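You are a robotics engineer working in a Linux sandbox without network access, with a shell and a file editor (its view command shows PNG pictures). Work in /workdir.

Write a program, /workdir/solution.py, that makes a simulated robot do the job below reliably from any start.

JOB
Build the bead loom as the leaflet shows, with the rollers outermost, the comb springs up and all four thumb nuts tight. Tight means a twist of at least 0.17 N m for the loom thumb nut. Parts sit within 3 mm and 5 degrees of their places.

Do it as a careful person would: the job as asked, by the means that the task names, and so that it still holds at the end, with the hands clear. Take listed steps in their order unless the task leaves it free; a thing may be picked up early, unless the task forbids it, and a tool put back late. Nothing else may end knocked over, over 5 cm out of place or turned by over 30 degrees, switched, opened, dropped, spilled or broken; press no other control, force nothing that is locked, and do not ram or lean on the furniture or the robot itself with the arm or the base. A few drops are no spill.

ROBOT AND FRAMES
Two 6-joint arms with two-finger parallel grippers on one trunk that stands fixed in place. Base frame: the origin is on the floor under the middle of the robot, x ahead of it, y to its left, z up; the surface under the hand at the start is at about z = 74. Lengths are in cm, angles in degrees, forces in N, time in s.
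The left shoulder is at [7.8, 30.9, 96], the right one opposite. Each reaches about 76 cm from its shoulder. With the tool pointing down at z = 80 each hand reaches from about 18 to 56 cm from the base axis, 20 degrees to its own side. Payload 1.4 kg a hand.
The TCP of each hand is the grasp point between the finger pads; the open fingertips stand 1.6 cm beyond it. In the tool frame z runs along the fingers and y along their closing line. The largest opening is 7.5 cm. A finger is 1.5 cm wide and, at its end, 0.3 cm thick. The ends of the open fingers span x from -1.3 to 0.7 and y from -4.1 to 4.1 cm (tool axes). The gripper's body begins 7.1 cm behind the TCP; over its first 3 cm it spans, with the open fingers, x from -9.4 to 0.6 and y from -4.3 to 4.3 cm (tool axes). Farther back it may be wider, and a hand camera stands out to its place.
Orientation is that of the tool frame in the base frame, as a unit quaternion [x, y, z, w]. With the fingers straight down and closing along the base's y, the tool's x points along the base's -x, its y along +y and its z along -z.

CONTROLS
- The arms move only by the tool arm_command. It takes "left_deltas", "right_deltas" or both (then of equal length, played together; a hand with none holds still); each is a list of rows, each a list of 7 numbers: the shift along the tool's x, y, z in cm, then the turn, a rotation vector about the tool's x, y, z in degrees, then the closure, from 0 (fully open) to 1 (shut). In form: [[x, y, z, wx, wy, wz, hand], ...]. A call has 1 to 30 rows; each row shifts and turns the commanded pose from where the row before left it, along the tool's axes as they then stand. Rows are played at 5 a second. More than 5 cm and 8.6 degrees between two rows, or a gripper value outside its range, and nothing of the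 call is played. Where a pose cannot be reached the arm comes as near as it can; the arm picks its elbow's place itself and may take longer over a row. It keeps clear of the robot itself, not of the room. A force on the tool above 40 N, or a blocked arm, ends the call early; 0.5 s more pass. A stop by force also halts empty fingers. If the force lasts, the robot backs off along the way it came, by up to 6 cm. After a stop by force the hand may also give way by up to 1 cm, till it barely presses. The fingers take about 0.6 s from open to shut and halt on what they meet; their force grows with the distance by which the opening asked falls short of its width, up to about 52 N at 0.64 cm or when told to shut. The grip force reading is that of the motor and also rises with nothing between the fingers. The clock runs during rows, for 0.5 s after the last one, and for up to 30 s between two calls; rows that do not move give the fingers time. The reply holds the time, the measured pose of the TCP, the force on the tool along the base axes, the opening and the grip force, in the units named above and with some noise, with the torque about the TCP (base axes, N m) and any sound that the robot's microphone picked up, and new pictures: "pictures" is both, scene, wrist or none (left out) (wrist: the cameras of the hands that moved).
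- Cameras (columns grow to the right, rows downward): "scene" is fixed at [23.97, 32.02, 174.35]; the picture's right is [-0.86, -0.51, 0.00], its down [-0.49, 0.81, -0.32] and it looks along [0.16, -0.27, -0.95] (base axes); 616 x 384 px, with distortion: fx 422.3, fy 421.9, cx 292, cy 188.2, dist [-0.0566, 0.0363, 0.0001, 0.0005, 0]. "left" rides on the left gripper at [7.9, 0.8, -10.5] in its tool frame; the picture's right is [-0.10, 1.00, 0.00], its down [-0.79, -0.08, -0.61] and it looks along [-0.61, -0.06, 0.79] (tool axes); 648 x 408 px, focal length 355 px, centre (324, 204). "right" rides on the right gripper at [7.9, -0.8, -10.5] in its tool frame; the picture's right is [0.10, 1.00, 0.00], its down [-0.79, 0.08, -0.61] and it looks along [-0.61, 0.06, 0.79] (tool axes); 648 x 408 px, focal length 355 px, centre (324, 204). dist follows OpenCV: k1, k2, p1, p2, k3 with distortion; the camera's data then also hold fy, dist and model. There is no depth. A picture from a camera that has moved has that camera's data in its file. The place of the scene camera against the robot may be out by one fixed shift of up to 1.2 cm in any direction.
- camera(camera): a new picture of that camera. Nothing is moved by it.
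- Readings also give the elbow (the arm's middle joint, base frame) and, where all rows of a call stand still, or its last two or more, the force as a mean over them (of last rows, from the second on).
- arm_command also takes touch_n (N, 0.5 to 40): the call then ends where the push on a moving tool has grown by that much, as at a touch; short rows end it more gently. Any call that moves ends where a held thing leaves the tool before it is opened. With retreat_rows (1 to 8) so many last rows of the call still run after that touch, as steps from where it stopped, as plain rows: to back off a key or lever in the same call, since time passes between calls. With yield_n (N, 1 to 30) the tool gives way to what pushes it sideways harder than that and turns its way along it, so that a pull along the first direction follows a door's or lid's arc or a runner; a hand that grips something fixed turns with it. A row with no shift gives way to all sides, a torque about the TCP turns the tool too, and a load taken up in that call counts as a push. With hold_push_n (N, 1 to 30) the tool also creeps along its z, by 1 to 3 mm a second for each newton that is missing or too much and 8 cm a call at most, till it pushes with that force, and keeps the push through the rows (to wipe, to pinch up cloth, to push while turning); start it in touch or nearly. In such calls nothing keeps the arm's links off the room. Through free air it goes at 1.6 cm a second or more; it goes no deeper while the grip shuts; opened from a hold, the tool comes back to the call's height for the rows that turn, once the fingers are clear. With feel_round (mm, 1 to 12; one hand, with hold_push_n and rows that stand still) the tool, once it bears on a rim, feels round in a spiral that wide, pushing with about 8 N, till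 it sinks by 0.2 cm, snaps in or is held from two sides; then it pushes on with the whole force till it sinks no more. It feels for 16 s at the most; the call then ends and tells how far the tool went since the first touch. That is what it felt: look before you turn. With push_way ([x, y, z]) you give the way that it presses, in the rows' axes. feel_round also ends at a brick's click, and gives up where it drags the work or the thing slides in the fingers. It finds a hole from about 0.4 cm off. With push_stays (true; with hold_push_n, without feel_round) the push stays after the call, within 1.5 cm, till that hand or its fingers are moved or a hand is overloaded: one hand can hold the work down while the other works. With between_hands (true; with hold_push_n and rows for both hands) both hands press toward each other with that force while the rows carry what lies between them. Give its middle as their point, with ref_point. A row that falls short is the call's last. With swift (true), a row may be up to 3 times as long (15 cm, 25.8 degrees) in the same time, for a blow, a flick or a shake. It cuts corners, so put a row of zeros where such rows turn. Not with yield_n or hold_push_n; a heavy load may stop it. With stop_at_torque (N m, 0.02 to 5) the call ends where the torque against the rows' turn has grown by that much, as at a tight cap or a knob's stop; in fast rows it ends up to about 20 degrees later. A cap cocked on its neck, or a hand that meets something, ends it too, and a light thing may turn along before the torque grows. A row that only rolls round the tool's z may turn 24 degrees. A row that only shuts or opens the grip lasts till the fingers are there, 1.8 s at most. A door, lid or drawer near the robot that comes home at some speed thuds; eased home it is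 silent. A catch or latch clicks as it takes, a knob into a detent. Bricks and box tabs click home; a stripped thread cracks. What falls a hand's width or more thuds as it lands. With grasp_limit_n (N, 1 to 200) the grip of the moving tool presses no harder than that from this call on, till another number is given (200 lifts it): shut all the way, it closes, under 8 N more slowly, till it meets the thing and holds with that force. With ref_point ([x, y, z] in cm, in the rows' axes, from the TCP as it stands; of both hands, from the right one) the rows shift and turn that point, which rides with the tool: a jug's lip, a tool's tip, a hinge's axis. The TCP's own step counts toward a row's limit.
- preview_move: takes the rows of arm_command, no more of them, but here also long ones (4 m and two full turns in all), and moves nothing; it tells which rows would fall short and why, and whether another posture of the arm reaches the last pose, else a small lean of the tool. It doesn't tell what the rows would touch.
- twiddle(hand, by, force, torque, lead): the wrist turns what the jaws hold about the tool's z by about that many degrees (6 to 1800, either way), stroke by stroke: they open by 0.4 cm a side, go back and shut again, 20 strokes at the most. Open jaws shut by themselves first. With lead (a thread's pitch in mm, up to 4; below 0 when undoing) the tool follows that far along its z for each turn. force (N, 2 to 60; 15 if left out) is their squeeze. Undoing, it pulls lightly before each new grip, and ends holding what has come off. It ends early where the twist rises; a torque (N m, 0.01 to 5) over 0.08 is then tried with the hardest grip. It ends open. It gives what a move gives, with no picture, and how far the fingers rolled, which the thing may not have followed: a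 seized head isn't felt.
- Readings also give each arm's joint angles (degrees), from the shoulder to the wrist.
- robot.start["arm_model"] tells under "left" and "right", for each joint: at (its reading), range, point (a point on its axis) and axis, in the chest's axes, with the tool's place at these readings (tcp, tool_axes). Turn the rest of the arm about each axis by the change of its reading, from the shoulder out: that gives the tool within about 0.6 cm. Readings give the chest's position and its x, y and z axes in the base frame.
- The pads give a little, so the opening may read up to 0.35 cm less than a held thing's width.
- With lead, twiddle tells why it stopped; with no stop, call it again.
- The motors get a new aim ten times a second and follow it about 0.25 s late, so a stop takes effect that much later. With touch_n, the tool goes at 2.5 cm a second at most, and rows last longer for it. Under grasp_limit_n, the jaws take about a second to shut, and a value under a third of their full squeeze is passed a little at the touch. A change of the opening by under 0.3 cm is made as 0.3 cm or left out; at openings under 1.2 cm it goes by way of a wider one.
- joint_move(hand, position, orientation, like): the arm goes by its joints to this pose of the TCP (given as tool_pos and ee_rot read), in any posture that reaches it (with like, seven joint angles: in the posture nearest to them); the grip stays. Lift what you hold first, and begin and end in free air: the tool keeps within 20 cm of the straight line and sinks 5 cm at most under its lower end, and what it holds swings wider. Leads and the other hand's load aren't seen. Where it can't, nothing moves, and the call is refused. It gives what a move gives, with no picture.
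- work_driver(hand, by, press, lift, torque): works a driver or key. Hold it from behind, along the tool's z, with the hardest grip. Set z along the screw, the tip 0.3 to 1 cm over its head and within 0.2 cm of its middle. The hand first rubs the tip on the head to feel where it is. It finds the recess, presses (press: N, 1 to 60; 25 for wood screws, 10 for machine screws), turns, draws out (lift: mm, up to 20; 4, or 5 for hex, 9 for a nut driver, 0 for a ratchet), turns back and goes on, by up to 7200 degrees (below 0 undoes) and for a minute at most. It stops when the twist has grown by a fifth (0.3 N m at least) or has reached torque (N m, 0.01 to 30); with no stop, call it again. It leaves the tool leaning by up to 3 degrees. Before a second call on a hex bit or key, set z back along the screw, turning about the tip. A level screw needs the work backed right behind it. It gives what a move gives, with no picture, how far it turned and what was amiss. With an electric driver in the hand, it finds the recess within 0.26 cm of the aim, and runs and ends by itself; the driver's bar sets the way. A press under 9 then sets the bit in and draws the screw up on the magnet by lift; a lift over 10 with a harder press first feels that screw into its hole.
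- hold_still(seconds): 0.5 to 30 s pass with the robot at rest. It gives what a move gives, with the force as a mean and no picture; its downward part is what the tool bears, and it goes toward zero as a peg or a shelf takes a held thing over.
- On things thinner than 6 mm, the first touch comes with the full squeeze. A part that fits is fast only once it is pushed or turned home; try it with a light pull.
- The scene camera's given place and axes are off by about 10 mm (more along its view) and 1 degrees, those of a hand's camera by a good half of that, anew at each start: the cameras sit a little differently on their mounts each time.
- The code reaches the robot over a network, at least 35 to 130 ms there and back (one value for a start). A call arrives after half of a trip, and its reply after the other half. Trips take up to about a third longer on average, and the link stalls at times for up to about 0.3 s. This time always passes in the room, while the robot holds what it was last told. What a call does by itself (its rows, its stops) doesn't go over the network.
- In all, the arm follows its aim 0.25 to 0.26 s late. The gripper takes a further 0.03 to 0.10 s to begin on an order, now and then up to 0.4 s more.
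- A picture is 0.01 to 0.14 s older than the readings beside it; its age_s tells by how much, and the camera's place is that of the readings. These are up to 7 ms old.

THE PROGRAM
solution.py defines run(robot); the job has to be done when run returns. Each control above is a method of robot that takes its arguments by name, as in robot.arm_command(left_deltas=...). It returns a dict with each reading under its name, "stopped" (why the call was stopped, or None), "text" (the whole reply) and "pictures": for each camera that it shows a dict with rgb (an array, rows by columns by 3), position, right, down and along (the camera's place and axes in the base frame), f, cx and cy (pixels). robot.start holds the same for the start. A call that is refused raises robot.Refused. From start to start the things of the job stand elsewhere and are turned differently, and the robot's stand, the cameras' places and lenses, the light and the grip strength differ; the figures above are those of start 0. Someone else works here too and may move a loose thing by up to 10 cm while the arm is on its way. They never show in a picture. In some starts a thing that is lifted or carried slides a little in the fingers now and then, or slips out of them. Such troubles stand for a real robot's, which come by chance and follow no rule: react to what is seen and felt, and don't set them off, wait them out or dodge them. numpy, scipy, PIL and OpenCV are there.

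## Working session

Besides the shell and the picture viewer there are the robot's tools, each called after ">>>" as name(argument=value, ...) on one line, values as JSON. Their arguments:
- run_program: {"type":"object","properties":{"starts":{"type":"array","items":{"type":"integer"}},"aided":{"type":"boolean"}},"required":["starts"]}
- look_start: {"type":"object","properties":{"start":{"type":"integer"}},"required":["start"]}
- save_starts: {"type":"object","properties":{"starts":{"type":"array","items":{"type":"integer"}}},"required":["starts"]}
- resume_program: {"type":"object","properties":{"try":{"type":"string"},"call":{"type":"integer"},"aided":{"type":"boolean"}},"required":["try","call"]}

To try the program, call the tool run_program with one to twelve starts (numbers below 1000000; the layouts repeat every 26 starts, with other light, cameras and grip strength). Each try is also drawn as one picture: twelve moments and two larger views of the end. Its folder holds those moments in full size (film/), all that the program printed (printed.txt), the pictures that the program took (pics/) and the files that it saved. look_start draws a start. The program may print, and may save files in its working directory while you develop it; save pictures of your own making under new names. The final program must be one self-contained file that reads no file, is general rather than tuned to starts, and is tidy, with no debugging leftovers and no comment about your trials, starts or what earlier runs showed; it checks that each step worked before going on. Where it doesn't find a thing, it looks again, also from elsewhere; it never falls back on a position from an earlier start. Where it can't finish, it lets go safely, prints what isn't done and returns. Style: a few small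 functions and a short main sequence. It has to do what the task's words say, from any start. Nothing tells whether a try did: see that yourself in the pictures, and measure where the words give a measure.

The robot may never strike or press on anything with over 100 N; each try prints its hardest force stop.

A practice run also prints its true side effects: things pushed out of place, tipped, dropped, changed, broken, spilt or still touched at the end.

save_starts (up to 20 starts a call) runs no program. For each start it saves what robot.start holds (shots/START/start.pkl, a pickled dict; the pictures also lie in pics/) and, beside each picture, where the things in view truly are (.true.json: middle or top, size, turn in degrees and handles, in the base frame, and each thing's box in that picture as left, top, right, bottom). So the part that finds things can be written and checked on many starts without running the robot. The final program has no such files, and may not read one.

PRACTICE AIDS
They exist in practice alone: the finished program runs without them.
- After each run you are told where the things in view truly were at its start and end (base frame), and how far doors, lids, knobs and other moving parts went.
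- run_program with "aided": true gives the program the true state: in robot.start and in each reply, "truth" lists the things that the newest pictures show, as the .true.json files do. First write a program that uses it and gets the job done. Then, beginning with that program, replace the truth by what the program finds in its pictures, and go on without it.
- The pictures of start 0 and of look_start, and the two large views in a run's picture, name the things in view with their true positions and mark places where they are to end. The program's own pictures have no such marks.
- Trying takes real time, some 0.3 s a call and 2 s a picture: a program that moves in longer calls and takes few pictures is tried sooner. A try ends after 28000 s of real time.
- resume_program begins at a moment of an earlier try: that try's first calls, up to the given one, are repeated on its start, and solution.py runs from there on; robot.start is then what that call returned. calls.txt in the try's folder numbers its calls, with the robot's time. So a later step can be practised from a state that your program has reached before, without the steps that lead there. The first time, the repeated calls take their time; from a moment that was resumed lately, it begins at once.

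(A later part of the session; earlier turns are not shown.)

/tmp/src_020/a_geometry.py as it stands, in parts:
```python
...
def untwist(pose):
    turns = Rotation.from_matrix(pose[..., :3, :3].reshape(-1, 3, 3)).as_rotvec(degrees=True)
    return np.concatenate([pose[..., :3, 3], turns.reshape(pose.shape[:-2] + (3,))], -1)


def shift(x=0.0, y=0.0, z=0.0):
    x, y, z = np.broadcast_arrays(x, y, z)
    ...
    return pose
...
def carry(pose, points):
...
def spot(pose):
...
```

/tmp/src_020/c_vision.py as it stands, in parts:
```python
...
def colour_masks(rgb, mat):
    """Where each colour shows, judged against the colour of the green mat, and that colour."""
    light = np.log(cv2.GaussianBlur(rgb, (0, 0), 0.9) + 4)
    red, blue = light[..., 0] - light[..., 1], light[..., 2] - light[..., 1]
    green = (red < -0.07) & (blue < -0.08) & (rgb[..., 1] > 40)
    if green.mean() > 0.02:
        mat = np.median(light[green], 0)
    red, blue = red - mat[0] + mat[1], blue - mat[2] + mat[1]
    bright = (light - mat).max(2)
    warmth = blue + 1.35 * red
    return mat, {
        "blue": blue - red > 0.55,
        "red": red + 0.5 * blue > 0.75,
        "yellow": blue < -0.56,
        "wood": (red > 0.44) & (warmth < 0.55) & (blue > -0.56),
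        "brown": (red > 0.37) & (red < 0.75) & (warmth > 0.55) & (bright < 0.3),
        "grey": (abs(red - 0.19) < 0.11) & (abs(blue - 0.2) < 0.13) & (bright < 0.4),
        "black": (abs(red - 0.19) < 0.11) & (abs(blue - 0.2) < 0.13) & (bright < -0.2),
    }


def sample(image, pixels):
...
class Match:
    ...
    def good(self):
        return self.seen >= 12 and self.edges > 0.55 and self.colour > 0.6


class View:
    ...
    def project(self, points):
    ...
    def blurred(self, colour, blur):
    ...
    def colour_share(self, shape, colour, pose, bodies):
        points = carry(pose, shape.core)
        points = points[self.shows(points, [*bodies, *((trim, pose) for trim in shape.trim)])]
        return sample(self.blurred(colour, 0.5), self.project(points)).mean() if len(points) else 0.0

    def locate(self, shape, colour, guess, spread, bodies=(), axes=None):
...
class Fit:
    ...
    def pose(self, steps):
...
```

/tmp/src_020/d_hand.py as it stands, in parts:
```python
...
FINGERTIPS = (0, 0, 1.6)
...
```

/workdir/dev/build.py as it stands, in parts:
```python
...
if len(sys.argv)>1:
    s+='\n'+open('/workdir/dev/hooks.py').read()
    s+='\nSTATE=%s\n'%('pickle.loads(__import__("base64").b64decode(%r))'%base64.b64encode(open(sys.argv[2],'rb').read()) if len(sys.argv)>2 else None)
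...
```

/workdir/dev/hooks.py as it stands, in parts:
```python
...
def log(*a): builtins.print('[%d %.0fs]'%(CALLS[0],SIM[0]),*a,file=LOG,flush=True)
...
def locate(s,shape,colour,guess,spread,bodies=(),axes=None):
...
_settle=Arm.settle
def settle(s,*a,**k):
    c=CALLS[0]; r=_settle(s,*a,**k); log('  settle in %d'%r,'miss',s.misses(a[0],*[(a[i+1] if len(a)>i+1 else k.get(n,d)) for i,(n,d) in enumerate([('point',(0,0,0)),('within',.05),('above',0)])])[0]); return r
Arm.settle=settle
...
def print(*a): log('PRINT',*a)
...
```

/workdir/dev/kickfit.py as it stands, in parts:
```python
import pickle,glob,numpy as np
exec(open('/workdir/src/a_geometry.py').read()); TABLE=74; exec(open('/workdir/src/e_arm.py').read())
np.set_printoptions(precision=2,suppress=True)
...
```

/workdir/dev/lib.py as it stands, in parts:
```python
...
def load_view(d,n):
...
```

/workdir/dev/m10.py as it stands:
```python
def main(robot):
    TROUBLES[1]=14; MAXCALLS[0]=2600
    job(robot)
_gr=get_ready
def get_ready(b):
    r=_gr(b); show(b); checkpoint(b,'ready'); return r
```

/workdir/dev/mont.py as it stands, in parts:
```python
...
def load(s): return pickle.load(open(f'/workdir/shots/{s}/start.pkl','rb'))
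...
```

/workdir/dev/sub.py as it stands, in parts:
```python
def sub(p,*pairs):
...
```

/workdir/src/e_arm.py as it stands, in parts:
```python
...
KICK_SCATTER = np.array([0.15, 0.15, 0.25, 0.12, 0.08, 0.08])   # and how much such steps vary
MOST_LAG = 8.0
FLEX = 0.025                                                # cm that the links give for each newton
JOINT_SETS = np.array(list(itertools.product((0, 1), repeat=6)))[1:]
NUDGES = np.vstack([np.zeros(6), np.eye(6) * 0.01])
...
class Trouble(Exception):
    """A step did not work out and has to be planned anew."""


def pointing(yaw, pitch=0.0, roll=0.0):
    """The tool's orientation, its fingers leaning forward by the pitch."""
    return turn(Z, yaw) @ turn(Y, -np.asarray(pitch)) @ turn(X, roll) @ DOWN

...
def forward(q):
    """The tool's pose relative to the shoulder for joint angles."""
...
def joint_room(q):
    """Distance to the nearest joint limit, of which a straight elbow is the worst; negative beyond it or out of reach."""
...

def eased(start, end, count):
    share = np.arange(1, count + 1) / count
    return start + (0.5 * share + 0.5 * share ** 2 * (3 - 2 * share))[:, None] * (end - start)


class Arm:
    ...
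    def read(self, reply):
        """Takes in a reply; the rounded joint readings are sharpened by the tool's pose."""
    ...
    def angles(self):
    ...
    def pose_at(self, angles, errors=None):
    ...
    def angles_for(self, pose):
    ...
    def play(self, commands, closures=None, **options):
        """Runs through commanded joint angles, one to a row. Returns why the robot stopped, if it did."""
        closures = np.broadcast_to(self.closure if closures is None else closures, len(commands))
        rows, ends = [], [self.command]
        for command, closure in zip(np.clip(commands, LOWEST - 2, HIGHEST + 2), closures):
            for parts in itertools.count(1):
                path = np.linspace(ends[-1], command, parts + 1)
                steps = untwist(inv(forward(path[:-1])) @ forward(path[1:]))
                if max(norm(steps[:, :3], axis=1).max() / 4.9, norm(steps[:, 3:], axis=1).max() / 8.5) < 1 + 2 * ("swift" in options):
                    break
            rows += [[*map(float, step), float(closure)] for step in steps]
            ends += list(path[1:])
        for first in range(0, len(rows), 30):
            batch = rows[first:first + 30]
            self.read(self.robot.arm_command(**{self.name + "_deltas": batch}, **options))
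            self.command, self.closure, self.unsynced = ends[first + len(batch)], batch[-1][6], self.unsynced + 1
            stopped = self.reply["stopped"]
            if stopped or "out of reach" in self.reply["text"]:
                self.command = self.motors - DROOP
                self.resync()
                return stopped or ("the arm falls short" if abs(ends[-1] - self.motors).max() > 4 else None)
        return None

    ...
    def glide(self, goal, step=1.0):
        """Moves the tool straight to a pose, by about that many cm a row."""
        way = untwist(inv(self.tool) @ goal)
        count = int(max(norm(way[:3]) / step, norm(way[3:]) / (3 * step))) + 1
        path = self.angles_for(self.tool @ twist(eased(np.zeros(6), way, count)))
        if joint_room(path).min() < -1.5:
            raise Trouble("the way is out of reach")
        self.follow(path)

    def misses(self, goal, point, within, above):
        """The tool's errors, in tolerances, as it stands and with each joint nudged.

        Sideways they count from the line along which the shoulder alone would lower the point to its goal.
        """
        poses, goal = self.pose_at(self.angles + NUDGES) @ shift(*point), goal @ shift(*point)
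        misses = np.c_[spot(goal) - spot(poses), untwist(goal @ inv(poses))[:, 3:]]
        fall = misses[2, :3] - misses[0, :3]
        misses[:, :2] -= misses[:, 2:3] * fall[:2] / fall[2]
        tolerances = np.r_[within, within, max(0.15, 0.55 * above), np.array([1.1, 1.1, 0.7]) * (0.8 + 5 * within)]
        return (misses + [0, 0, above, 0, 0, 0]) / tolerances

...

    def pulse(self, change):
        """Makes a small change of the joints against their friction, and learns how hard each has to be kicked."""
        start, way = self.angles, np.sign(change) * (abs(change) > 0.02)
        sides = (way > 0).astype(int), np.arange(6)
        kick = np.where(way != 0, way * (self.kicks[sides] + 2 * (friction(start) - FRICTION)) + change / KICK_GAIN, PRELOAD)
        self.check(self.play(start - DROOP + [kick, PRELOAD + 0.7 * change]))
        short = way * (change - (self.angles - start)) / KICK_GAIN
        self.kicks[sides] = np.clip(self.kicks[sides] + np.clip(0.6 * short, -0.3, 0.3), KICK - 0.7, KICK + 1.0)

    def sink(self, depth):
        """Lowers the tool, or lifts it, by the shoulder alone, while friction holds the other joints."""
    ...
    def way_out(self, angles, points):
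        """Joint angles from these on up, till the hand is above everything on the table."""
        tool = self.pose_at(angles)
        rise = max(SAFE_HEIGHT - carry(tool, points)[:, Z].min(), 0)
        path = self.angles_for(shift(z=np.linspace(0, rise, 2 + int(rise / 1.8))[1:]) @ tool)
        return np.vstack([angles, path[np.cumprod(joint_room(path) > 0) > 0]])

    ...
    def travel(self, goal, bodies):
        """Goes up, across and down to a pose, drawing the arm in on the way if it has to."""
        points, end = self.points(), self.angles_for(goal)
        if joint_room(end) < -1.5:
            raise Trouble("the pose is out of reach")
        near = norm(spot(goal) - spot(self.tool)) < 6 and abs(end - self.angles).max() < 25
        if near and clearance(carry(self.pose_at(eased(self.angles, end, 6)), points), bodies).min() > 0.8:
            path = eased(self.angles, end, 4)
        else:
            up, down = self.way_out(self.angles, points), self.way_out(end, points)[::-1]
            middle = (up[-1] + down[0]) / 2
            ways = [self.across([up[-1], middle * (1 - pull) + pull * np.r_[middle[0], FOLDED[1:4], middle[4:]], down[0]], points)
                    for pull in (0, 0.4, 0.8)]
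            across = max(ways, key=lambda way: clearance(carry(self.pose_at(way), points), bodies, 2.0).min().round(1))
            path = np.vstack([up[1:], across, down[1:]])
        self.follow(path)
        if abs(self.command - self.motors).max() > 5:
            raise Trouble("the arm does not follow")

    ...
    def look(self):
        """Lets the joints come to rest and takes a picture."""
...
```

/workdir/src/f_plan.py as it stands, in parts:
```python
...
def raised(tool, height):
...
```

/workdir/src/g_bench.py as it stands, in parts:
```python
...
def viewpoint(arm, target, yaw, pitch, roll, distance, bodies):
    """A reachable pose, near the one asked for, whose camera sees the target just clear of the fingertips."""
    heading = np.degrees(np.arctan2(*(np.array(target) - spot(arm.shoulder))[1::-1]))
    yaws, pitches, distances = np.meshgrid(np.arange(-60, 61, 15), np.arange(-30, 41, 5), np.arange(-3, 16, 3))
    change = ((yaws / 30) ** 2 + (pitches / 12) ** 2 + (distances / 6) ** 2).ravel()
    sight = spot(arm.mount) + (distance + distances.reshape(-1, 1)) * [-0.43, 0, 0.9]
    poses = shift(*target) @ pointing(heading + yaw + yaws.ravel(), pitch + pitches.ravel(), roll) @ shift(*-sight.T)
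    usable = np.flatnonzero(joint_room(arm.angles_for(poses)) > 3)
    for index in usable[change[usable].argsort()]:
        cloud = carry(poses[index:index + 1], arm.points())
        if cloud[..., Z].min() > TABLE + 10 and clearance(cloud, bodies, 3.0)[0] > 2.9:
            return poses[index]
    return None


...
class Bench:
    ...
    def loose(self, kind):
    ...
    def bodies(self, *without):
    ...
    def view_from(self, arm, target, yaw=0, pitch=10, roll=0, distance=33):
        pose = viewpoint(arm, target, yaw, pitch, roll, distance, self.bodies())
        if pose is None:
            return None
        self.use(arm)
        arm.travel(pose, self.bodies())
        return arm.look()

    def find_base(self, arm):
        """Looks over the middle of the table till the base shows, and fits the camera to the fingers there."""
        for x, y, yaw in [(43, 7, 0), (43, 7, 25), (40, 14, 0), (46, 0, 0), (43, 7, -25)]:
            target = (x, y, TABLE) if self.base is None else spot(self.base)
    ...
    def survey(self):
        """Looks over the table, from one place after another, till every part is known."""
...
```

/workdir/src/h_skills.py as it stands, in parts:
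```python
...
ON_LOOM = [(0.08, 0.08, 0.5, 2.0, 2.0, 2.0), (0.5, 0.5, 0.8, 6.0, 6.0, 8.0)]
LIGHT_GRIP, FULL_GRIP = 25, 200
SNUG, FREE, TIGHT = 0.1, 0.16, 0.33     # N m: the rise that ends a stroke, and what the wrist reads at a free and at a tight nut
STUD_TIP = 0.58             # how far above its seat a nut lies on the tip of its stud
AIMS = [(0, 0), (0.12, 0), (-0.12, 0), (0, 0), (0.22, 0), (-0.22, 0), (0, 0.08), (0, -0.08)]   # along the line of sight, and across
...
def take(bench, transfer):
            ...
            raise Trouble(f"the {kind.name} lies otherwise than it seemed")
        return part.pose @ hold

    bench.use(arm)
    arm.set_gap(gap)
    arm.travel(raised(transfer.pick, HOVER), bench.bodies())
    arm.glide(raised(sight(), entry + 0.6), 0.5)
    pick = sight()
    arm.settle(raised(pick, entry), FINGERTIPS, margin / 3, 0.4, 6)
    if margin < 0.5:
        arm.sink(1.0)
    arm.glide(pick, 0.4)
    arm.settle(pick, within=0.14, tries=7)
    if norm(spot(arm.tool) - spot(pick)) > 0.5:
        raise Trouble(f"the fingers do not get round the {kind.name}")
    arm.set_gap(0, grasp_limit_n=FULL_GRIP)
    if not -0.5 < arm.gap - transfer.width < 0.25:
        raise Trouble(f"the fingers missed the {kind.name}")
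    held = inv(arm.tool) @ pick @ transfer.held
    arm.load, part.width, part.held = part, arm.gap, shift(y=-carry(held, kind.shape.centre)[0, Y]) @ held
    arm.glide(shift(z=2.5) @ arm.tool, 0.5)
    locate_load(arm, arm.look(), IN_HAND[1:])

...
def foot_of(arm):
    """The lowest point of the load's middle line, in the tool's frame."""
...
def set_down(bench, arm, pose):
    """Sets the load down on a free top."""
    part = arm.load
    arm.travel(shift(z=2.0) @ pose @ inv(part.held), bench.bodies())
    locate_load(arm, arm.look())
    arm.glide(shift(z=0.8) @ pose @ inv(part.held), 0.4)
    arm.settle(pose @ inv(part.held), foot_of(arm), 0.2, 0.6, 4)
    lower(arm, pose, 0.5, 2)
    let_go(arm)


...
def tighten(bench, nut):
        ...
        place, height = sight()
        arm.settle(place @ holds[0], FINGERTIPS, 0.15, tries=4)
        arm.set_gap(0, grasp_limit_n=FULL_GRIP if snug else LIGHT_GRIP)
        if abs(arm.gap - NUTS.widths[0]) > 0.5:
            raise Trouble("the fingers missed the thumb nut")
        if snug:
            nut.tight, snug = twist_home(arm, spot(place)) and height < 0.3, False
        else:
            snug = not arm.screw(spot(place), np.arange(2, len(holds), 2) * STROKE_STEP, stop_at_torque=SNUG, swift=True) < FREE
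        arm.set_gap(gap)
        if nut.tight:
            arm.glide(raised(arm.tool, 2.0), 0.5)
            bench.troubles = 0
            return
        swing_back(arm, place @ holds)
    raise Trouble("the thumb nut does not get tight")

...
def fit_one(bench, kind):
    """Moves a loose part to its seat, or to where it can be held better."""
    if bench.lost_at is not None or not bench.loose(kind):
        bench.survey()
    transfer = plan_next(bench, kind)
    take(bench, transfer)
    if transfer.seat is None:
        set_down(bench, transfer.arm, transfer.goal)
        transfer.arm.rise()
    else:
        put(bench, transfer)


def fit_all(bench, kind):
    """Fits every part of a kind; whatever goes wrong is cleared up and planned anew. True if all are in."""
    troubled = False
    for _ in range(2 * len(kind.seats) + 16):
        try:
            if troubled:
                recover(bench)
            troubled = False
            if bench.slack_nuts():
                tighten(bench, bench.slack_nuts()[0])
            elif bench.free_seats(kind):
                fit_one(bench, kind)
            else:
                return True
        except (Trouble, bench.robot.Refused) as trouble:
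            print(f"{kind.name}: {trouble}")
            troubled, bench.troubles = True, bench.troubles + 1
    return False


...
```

```bash
cd /workdir && cp -r src /tmp/src_024 && cat > /tmp/ed.py <<'E'
exec(open('dev/sub.py').read())
sub('src/e_arm.py',
('''    """A step did not work out and has to be planned anew."""
''','''    """A step did not work out and has to be planned anew."""


class OutOfReach(Trouble):
    """The arm cannot get to a pose."""
'''),
('''MOST_LAG = 8.0
''','''MOST_LAG = 8.0
STRETCHED = 55                                              # with the elbow straighter than this, the joints wander
'''),
('''                return stopped or ("the arm falls short" if abs(ends[-1] - self.motors).max() > 4 else None)
''','''                if not stopped and abs(ends[-1] - self.motors).max() > 4:
                    raise OutOfReach("the arm falls short")
                return stopped
'''),
('raise Trouble("the way is out of reach")','raise OutOfReach("the way is out of reach")'),
('raise Trouble("the pose is out of reach")','raise OutOfReach("the pose is out of reach")'),
('''        return np.vstack([angles, path[np.cumprod(joint_room(path) > 0) > 0]])''',
 '''        return np.vstack([angles, path[np.cumprod((joint_room(path) > 0) & (path[:, 2] > 33)) > 0]])'''),
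('''        if abs(self.command - self.motors).max() > 5:
''','''        if norm(spot(forward(self.command) - forward(self.motors))) > 4 or abs(self.command - self.motors)[3:].max() > 7:
'''))
s=open('src/e_arm.py').read()
a,b=s.index('    def misses(self'),s.index('    def pulse(self')
s=s[:a]+'''    def misses(self, goal, point):
        """How far a point of the tool is from its goal, as the arm stands and with each joint nudged.

        Sideways this counts from the line along which the shoulder alone would lower the point to its goal.
        """
        poses, goal = self.pose_at(self.angles + NUDGES) @ shift(*point), goal @ shift(*point)
        misses = np.c_[spot(goal) - spot(poses), untwist(goal @ inv(poses))[:, 3:]]
        fall = misses[2, :3] - misses[0, :3]
        misses[:, :2] -= misses[:, 2:3] * fall[:2] / fall[2]
        return misses

    def settle(self, goal, point=(0, 0, 0), within=0.05, above=0.0, tries=12, gently=False):
        """Pulses the joints till a point of the tool is at its goal, or that far above it. Returns the steps it took.

        Gently means with no pulses of the shoulder and the elbow, which may overshoot downward.
        """
        tolerances = np.r_[within, within, np.inf if gently else 0.22, np.array([1.1, 1.1, 0.7]) * (0.8 + 5 * within)]
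        joint_sets = JOINT_SETS[~JOINT_SETS[:, 1:3].any(1)] if gently else JOINT_SETS
        for count in range(tries):
            misses = self.misses(goal, point) + [0, 0, above, 0, 0, 0]
            too_high, misses = -misses[0, Z], misses / tolerances
            if abs(too_high) > (0.25 if gently else 0.55):
                self.sink(too_high + 0.2 * np.sign(too_high))
            elif max(norm(misses[0, :2]), abs(misses[0, 2:]).max()) > 1:
                self.pulse(best_pulse(misses, joint_sets))
            else:
                return count
        return tries

'''+s[b:]
s=s.replace('''def eased(start''','''def best_pulse(misses, joint_sets):
    """The small change of one of those sets of joints that does most against the misses, with the least scatter."""
    slopes = (misses[0] - misses[1:]).T / 0.01 * joint_sets[:, None]
    effort = np.eye(6) * (0.3 + 0.004 * (slopes ** 2).sum(1, keepdims=True))
    changes = np.linalg.solve(slopes.transpose(0, 2, 1) @ slopes + effort, (misses[0] @ slopes)[..., None])
    left = misses[0] - (slopes @ changes)[..., 0]
    costs = (left ** 2).sum(1) + (changes * (effort @ changes)).sum((1, 2)) + 0.15 * ((slopes * KICK_SCATTER) ** 2).sum((1, 2))
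    change = changes[costs.argmin(), :, 0]
    return change / max(1, (abs(change) / [1.1, 0.8, 0.8, 1.1, 1.1, 1.1]).max())


def eased(start''')
open('src/e_arm.py','w').write(s)
sub('src/h_skills.py',
('''    arm.settle(raised(pick, entry), FINGERTIPS, margin / 3, 0.4, 6)
''','''    arm.settle(raised(pick, entry), FINGERTIPS, margin / 3, 0.4, 6, gently=arm.angles[2] < STRETCHED)
'''),
('''    arm.settle(pick, within=0.14, tries=7)
    if norm(spot(arm.tool) - spot(pick)) > 0.5:
''','''    arm.settle(pick, FINGERTIPS, 0.17, tries=7, gently=True)
    miss = arm.misses(pick, FINGERTIPS)[0]
    if norm(miss[:2]) > 0.55 or miss[Z] < -0.45:
'''),
('''    arm.settle(pose @ inv(part.held), foot_of(arm), 0.2, 0.6, 4)
''','''    arm.settle(pose @ inv(part.held), foot_of(arm), 0.2, 0.6, 4, gently=True)
'''),
('stop_at_torque=SNUG, swift=True) < FREE','stop_at_torque=SNUG, swift=True) < 1.1 * SNUG'),
('''    for _ in range(2 * len(kind.seats) + 16):
        try:
''','''    for _ in range(30):
        if bench.troubles > MOST_TROUBLES:
            break
        try:
'''),
('''LIGHT_GRIP, FULL_GRIP = 25, 200
''','''LIGHT_GRIP, FULL_GRIP = 25, 200
MOST_TROUBLES = 12          # in a row, before the job is given up
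'''),
('''        bench.survey()
    transfer''','''        bench.survey()
        bench.troubles += 3 * (not bench.loose(kind))
    transfer'''))
sub('src/g_bench.py',
('''    usable = np.flatnonzero(joint_room(arm.angles_for(poses)) > 3)
''','''    angles = arm.angles_for(poses)
    usable = np.flatnonzero((joint_room(angles) > 3) & (angles[:, 2] < 135))
'''),
('''        arm.travel(pose, self.bodies())
        return arm.look()
''','''        try:
            arm.travel(pose, self.bodies())
        except OutOfReach:
            return None
        return arm.look()
'''))
sub('src/c_vision.py',
('''        "yellow": blue < -0.56,
''','''        "yellow": blue < -0.56,
        "glare": rgb[..., :2].min(2) > 215,
'''),
('''        return sample(self.blurred(colour, 0.5), self.project(points)).mean() if len(points) else 0.0
''','''        if not len(points):
            return 0.0
        coloured, glaring = (sample(self.blurred(name, 0.5), self.project(points)) for name in (colour, "glare"))
        return coloured.sum() / max(np.maximum(coloured, 1 - glaring).sum(), 0.15 * len(points))
'''),
('''self.edges > 0.55 and self.colour > 0.6
''','''self.edges > 0.55 and self.colour > (0.35 if self.edges > 0.85 and self.seen > 50 else 0.6)
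'''))
sub('dev/hooks.py',("""r=_settle(s,*a,**k); log('  settle in %d'%r,'miss',s.misses(a[0],*[(a[i+1] if len(a)>i+1 else k.get(n,d)) for i,(n,d) in enumerate([('point',(0,0,0)),('within',.05),('above',0)])])[0]); return r""",
"""r=_settle(s,*a,**k); log('  settle in %d'%r,'miss',s.misses(a[0],a[1])[0]); return r"""))
E
python3 /tmp/ed.py && cat > /tmp/t.py <<'E'
exec(open('/workdir/dev/lib.py').read())
for d,n,name,col in [('024_start38',183,'NUT','yellow'),('024_start38',186,'NUT','yellow'),('024_start38',195,'NUT','yellow'),('024_start35',151,'CAP','black')]:
    d='/workdir/runs/'+d; v=load_view(d,n); m=[m for m in pickle.load(open(d+'/matches.pkl','rb')) if m[0]==n and m[1]==name][0]
    r=v.locate(globals()[name],col,m[2],m[7]); print(n,r.edges,r.colour,r.good, v.rgb[tuple(v.project(carry(m[3],np.array([[.7,0,.7]])))[0].astype(int)[::-1])])
E
python3 /tmp/t.py; python3 dev/sv.py 024_start35 1 2 - 150p 151p
```

```text
183 0.8289473684210527 0.5867013 False [250 249 204]
186 0.8421052631578947 0.56173134 False [255 255 206]
195 0.9605263157894737 0.89956224 True [254 230  82]
151 0.956989247311828 0.5083884 True [24 23 21]
```

View /workdir/view/a.png

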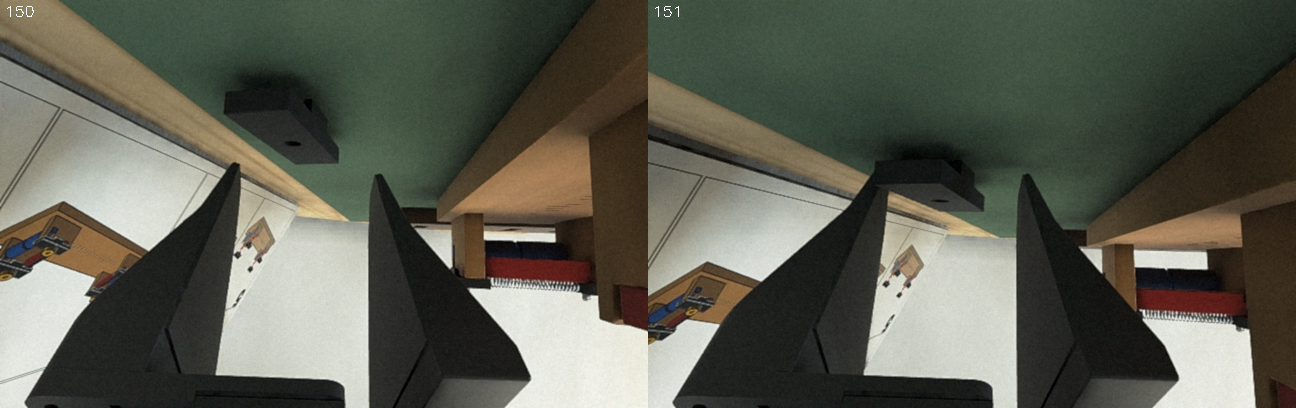

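```bash
cd /workdir && sed -i 's/0.35 if self.edges > 0.85 and self.seen > 50/0.35 if self.edges > 0.8 and self.seen > 50/' src/c_vision.py && sed -i 's/TROUBLES\[1\]=14; MAXCALLS\[0\]=2600/TROUBLES[1]=16; MAXCALLS[0]=1900/' dev/m10.py && for s in 3 13; do python3 dev/dry.py $s | tail -2 | cut -c1-250; done; python3 dev/build.py dev/m10.py
```

```text
3 | l0(0.1) l1(0.0) l2(0.0) l3(0.0) | l1(1.0) r0(0.1) | COMr(3.0) l1(0.2) r0(0.0) | l1(0.0) l3(0.0) CAPr(6.5) l0(0.5) l2(0.4) | (3 known) THUr(8.6) l1(0.0) <l 0/210> r0(0.4) <r 4/210> r2(0.1) <l 0/210> 21s 405
13 | l1(0.0) l3(0.0) E l0(2.2) l2(0.1) | tight l1(1.2) r0(2.7) | r0(0.3) COMr(2.6) l1(0.0) | l1(1.0) l3(3.8) E r0(5.2) l2(0.9) | (3 known) r0(1.2) <r 20/150> r2(0.1) <r 4/210> THUr(5.1) l1(0.0) <l 0/210> 16s 378
```

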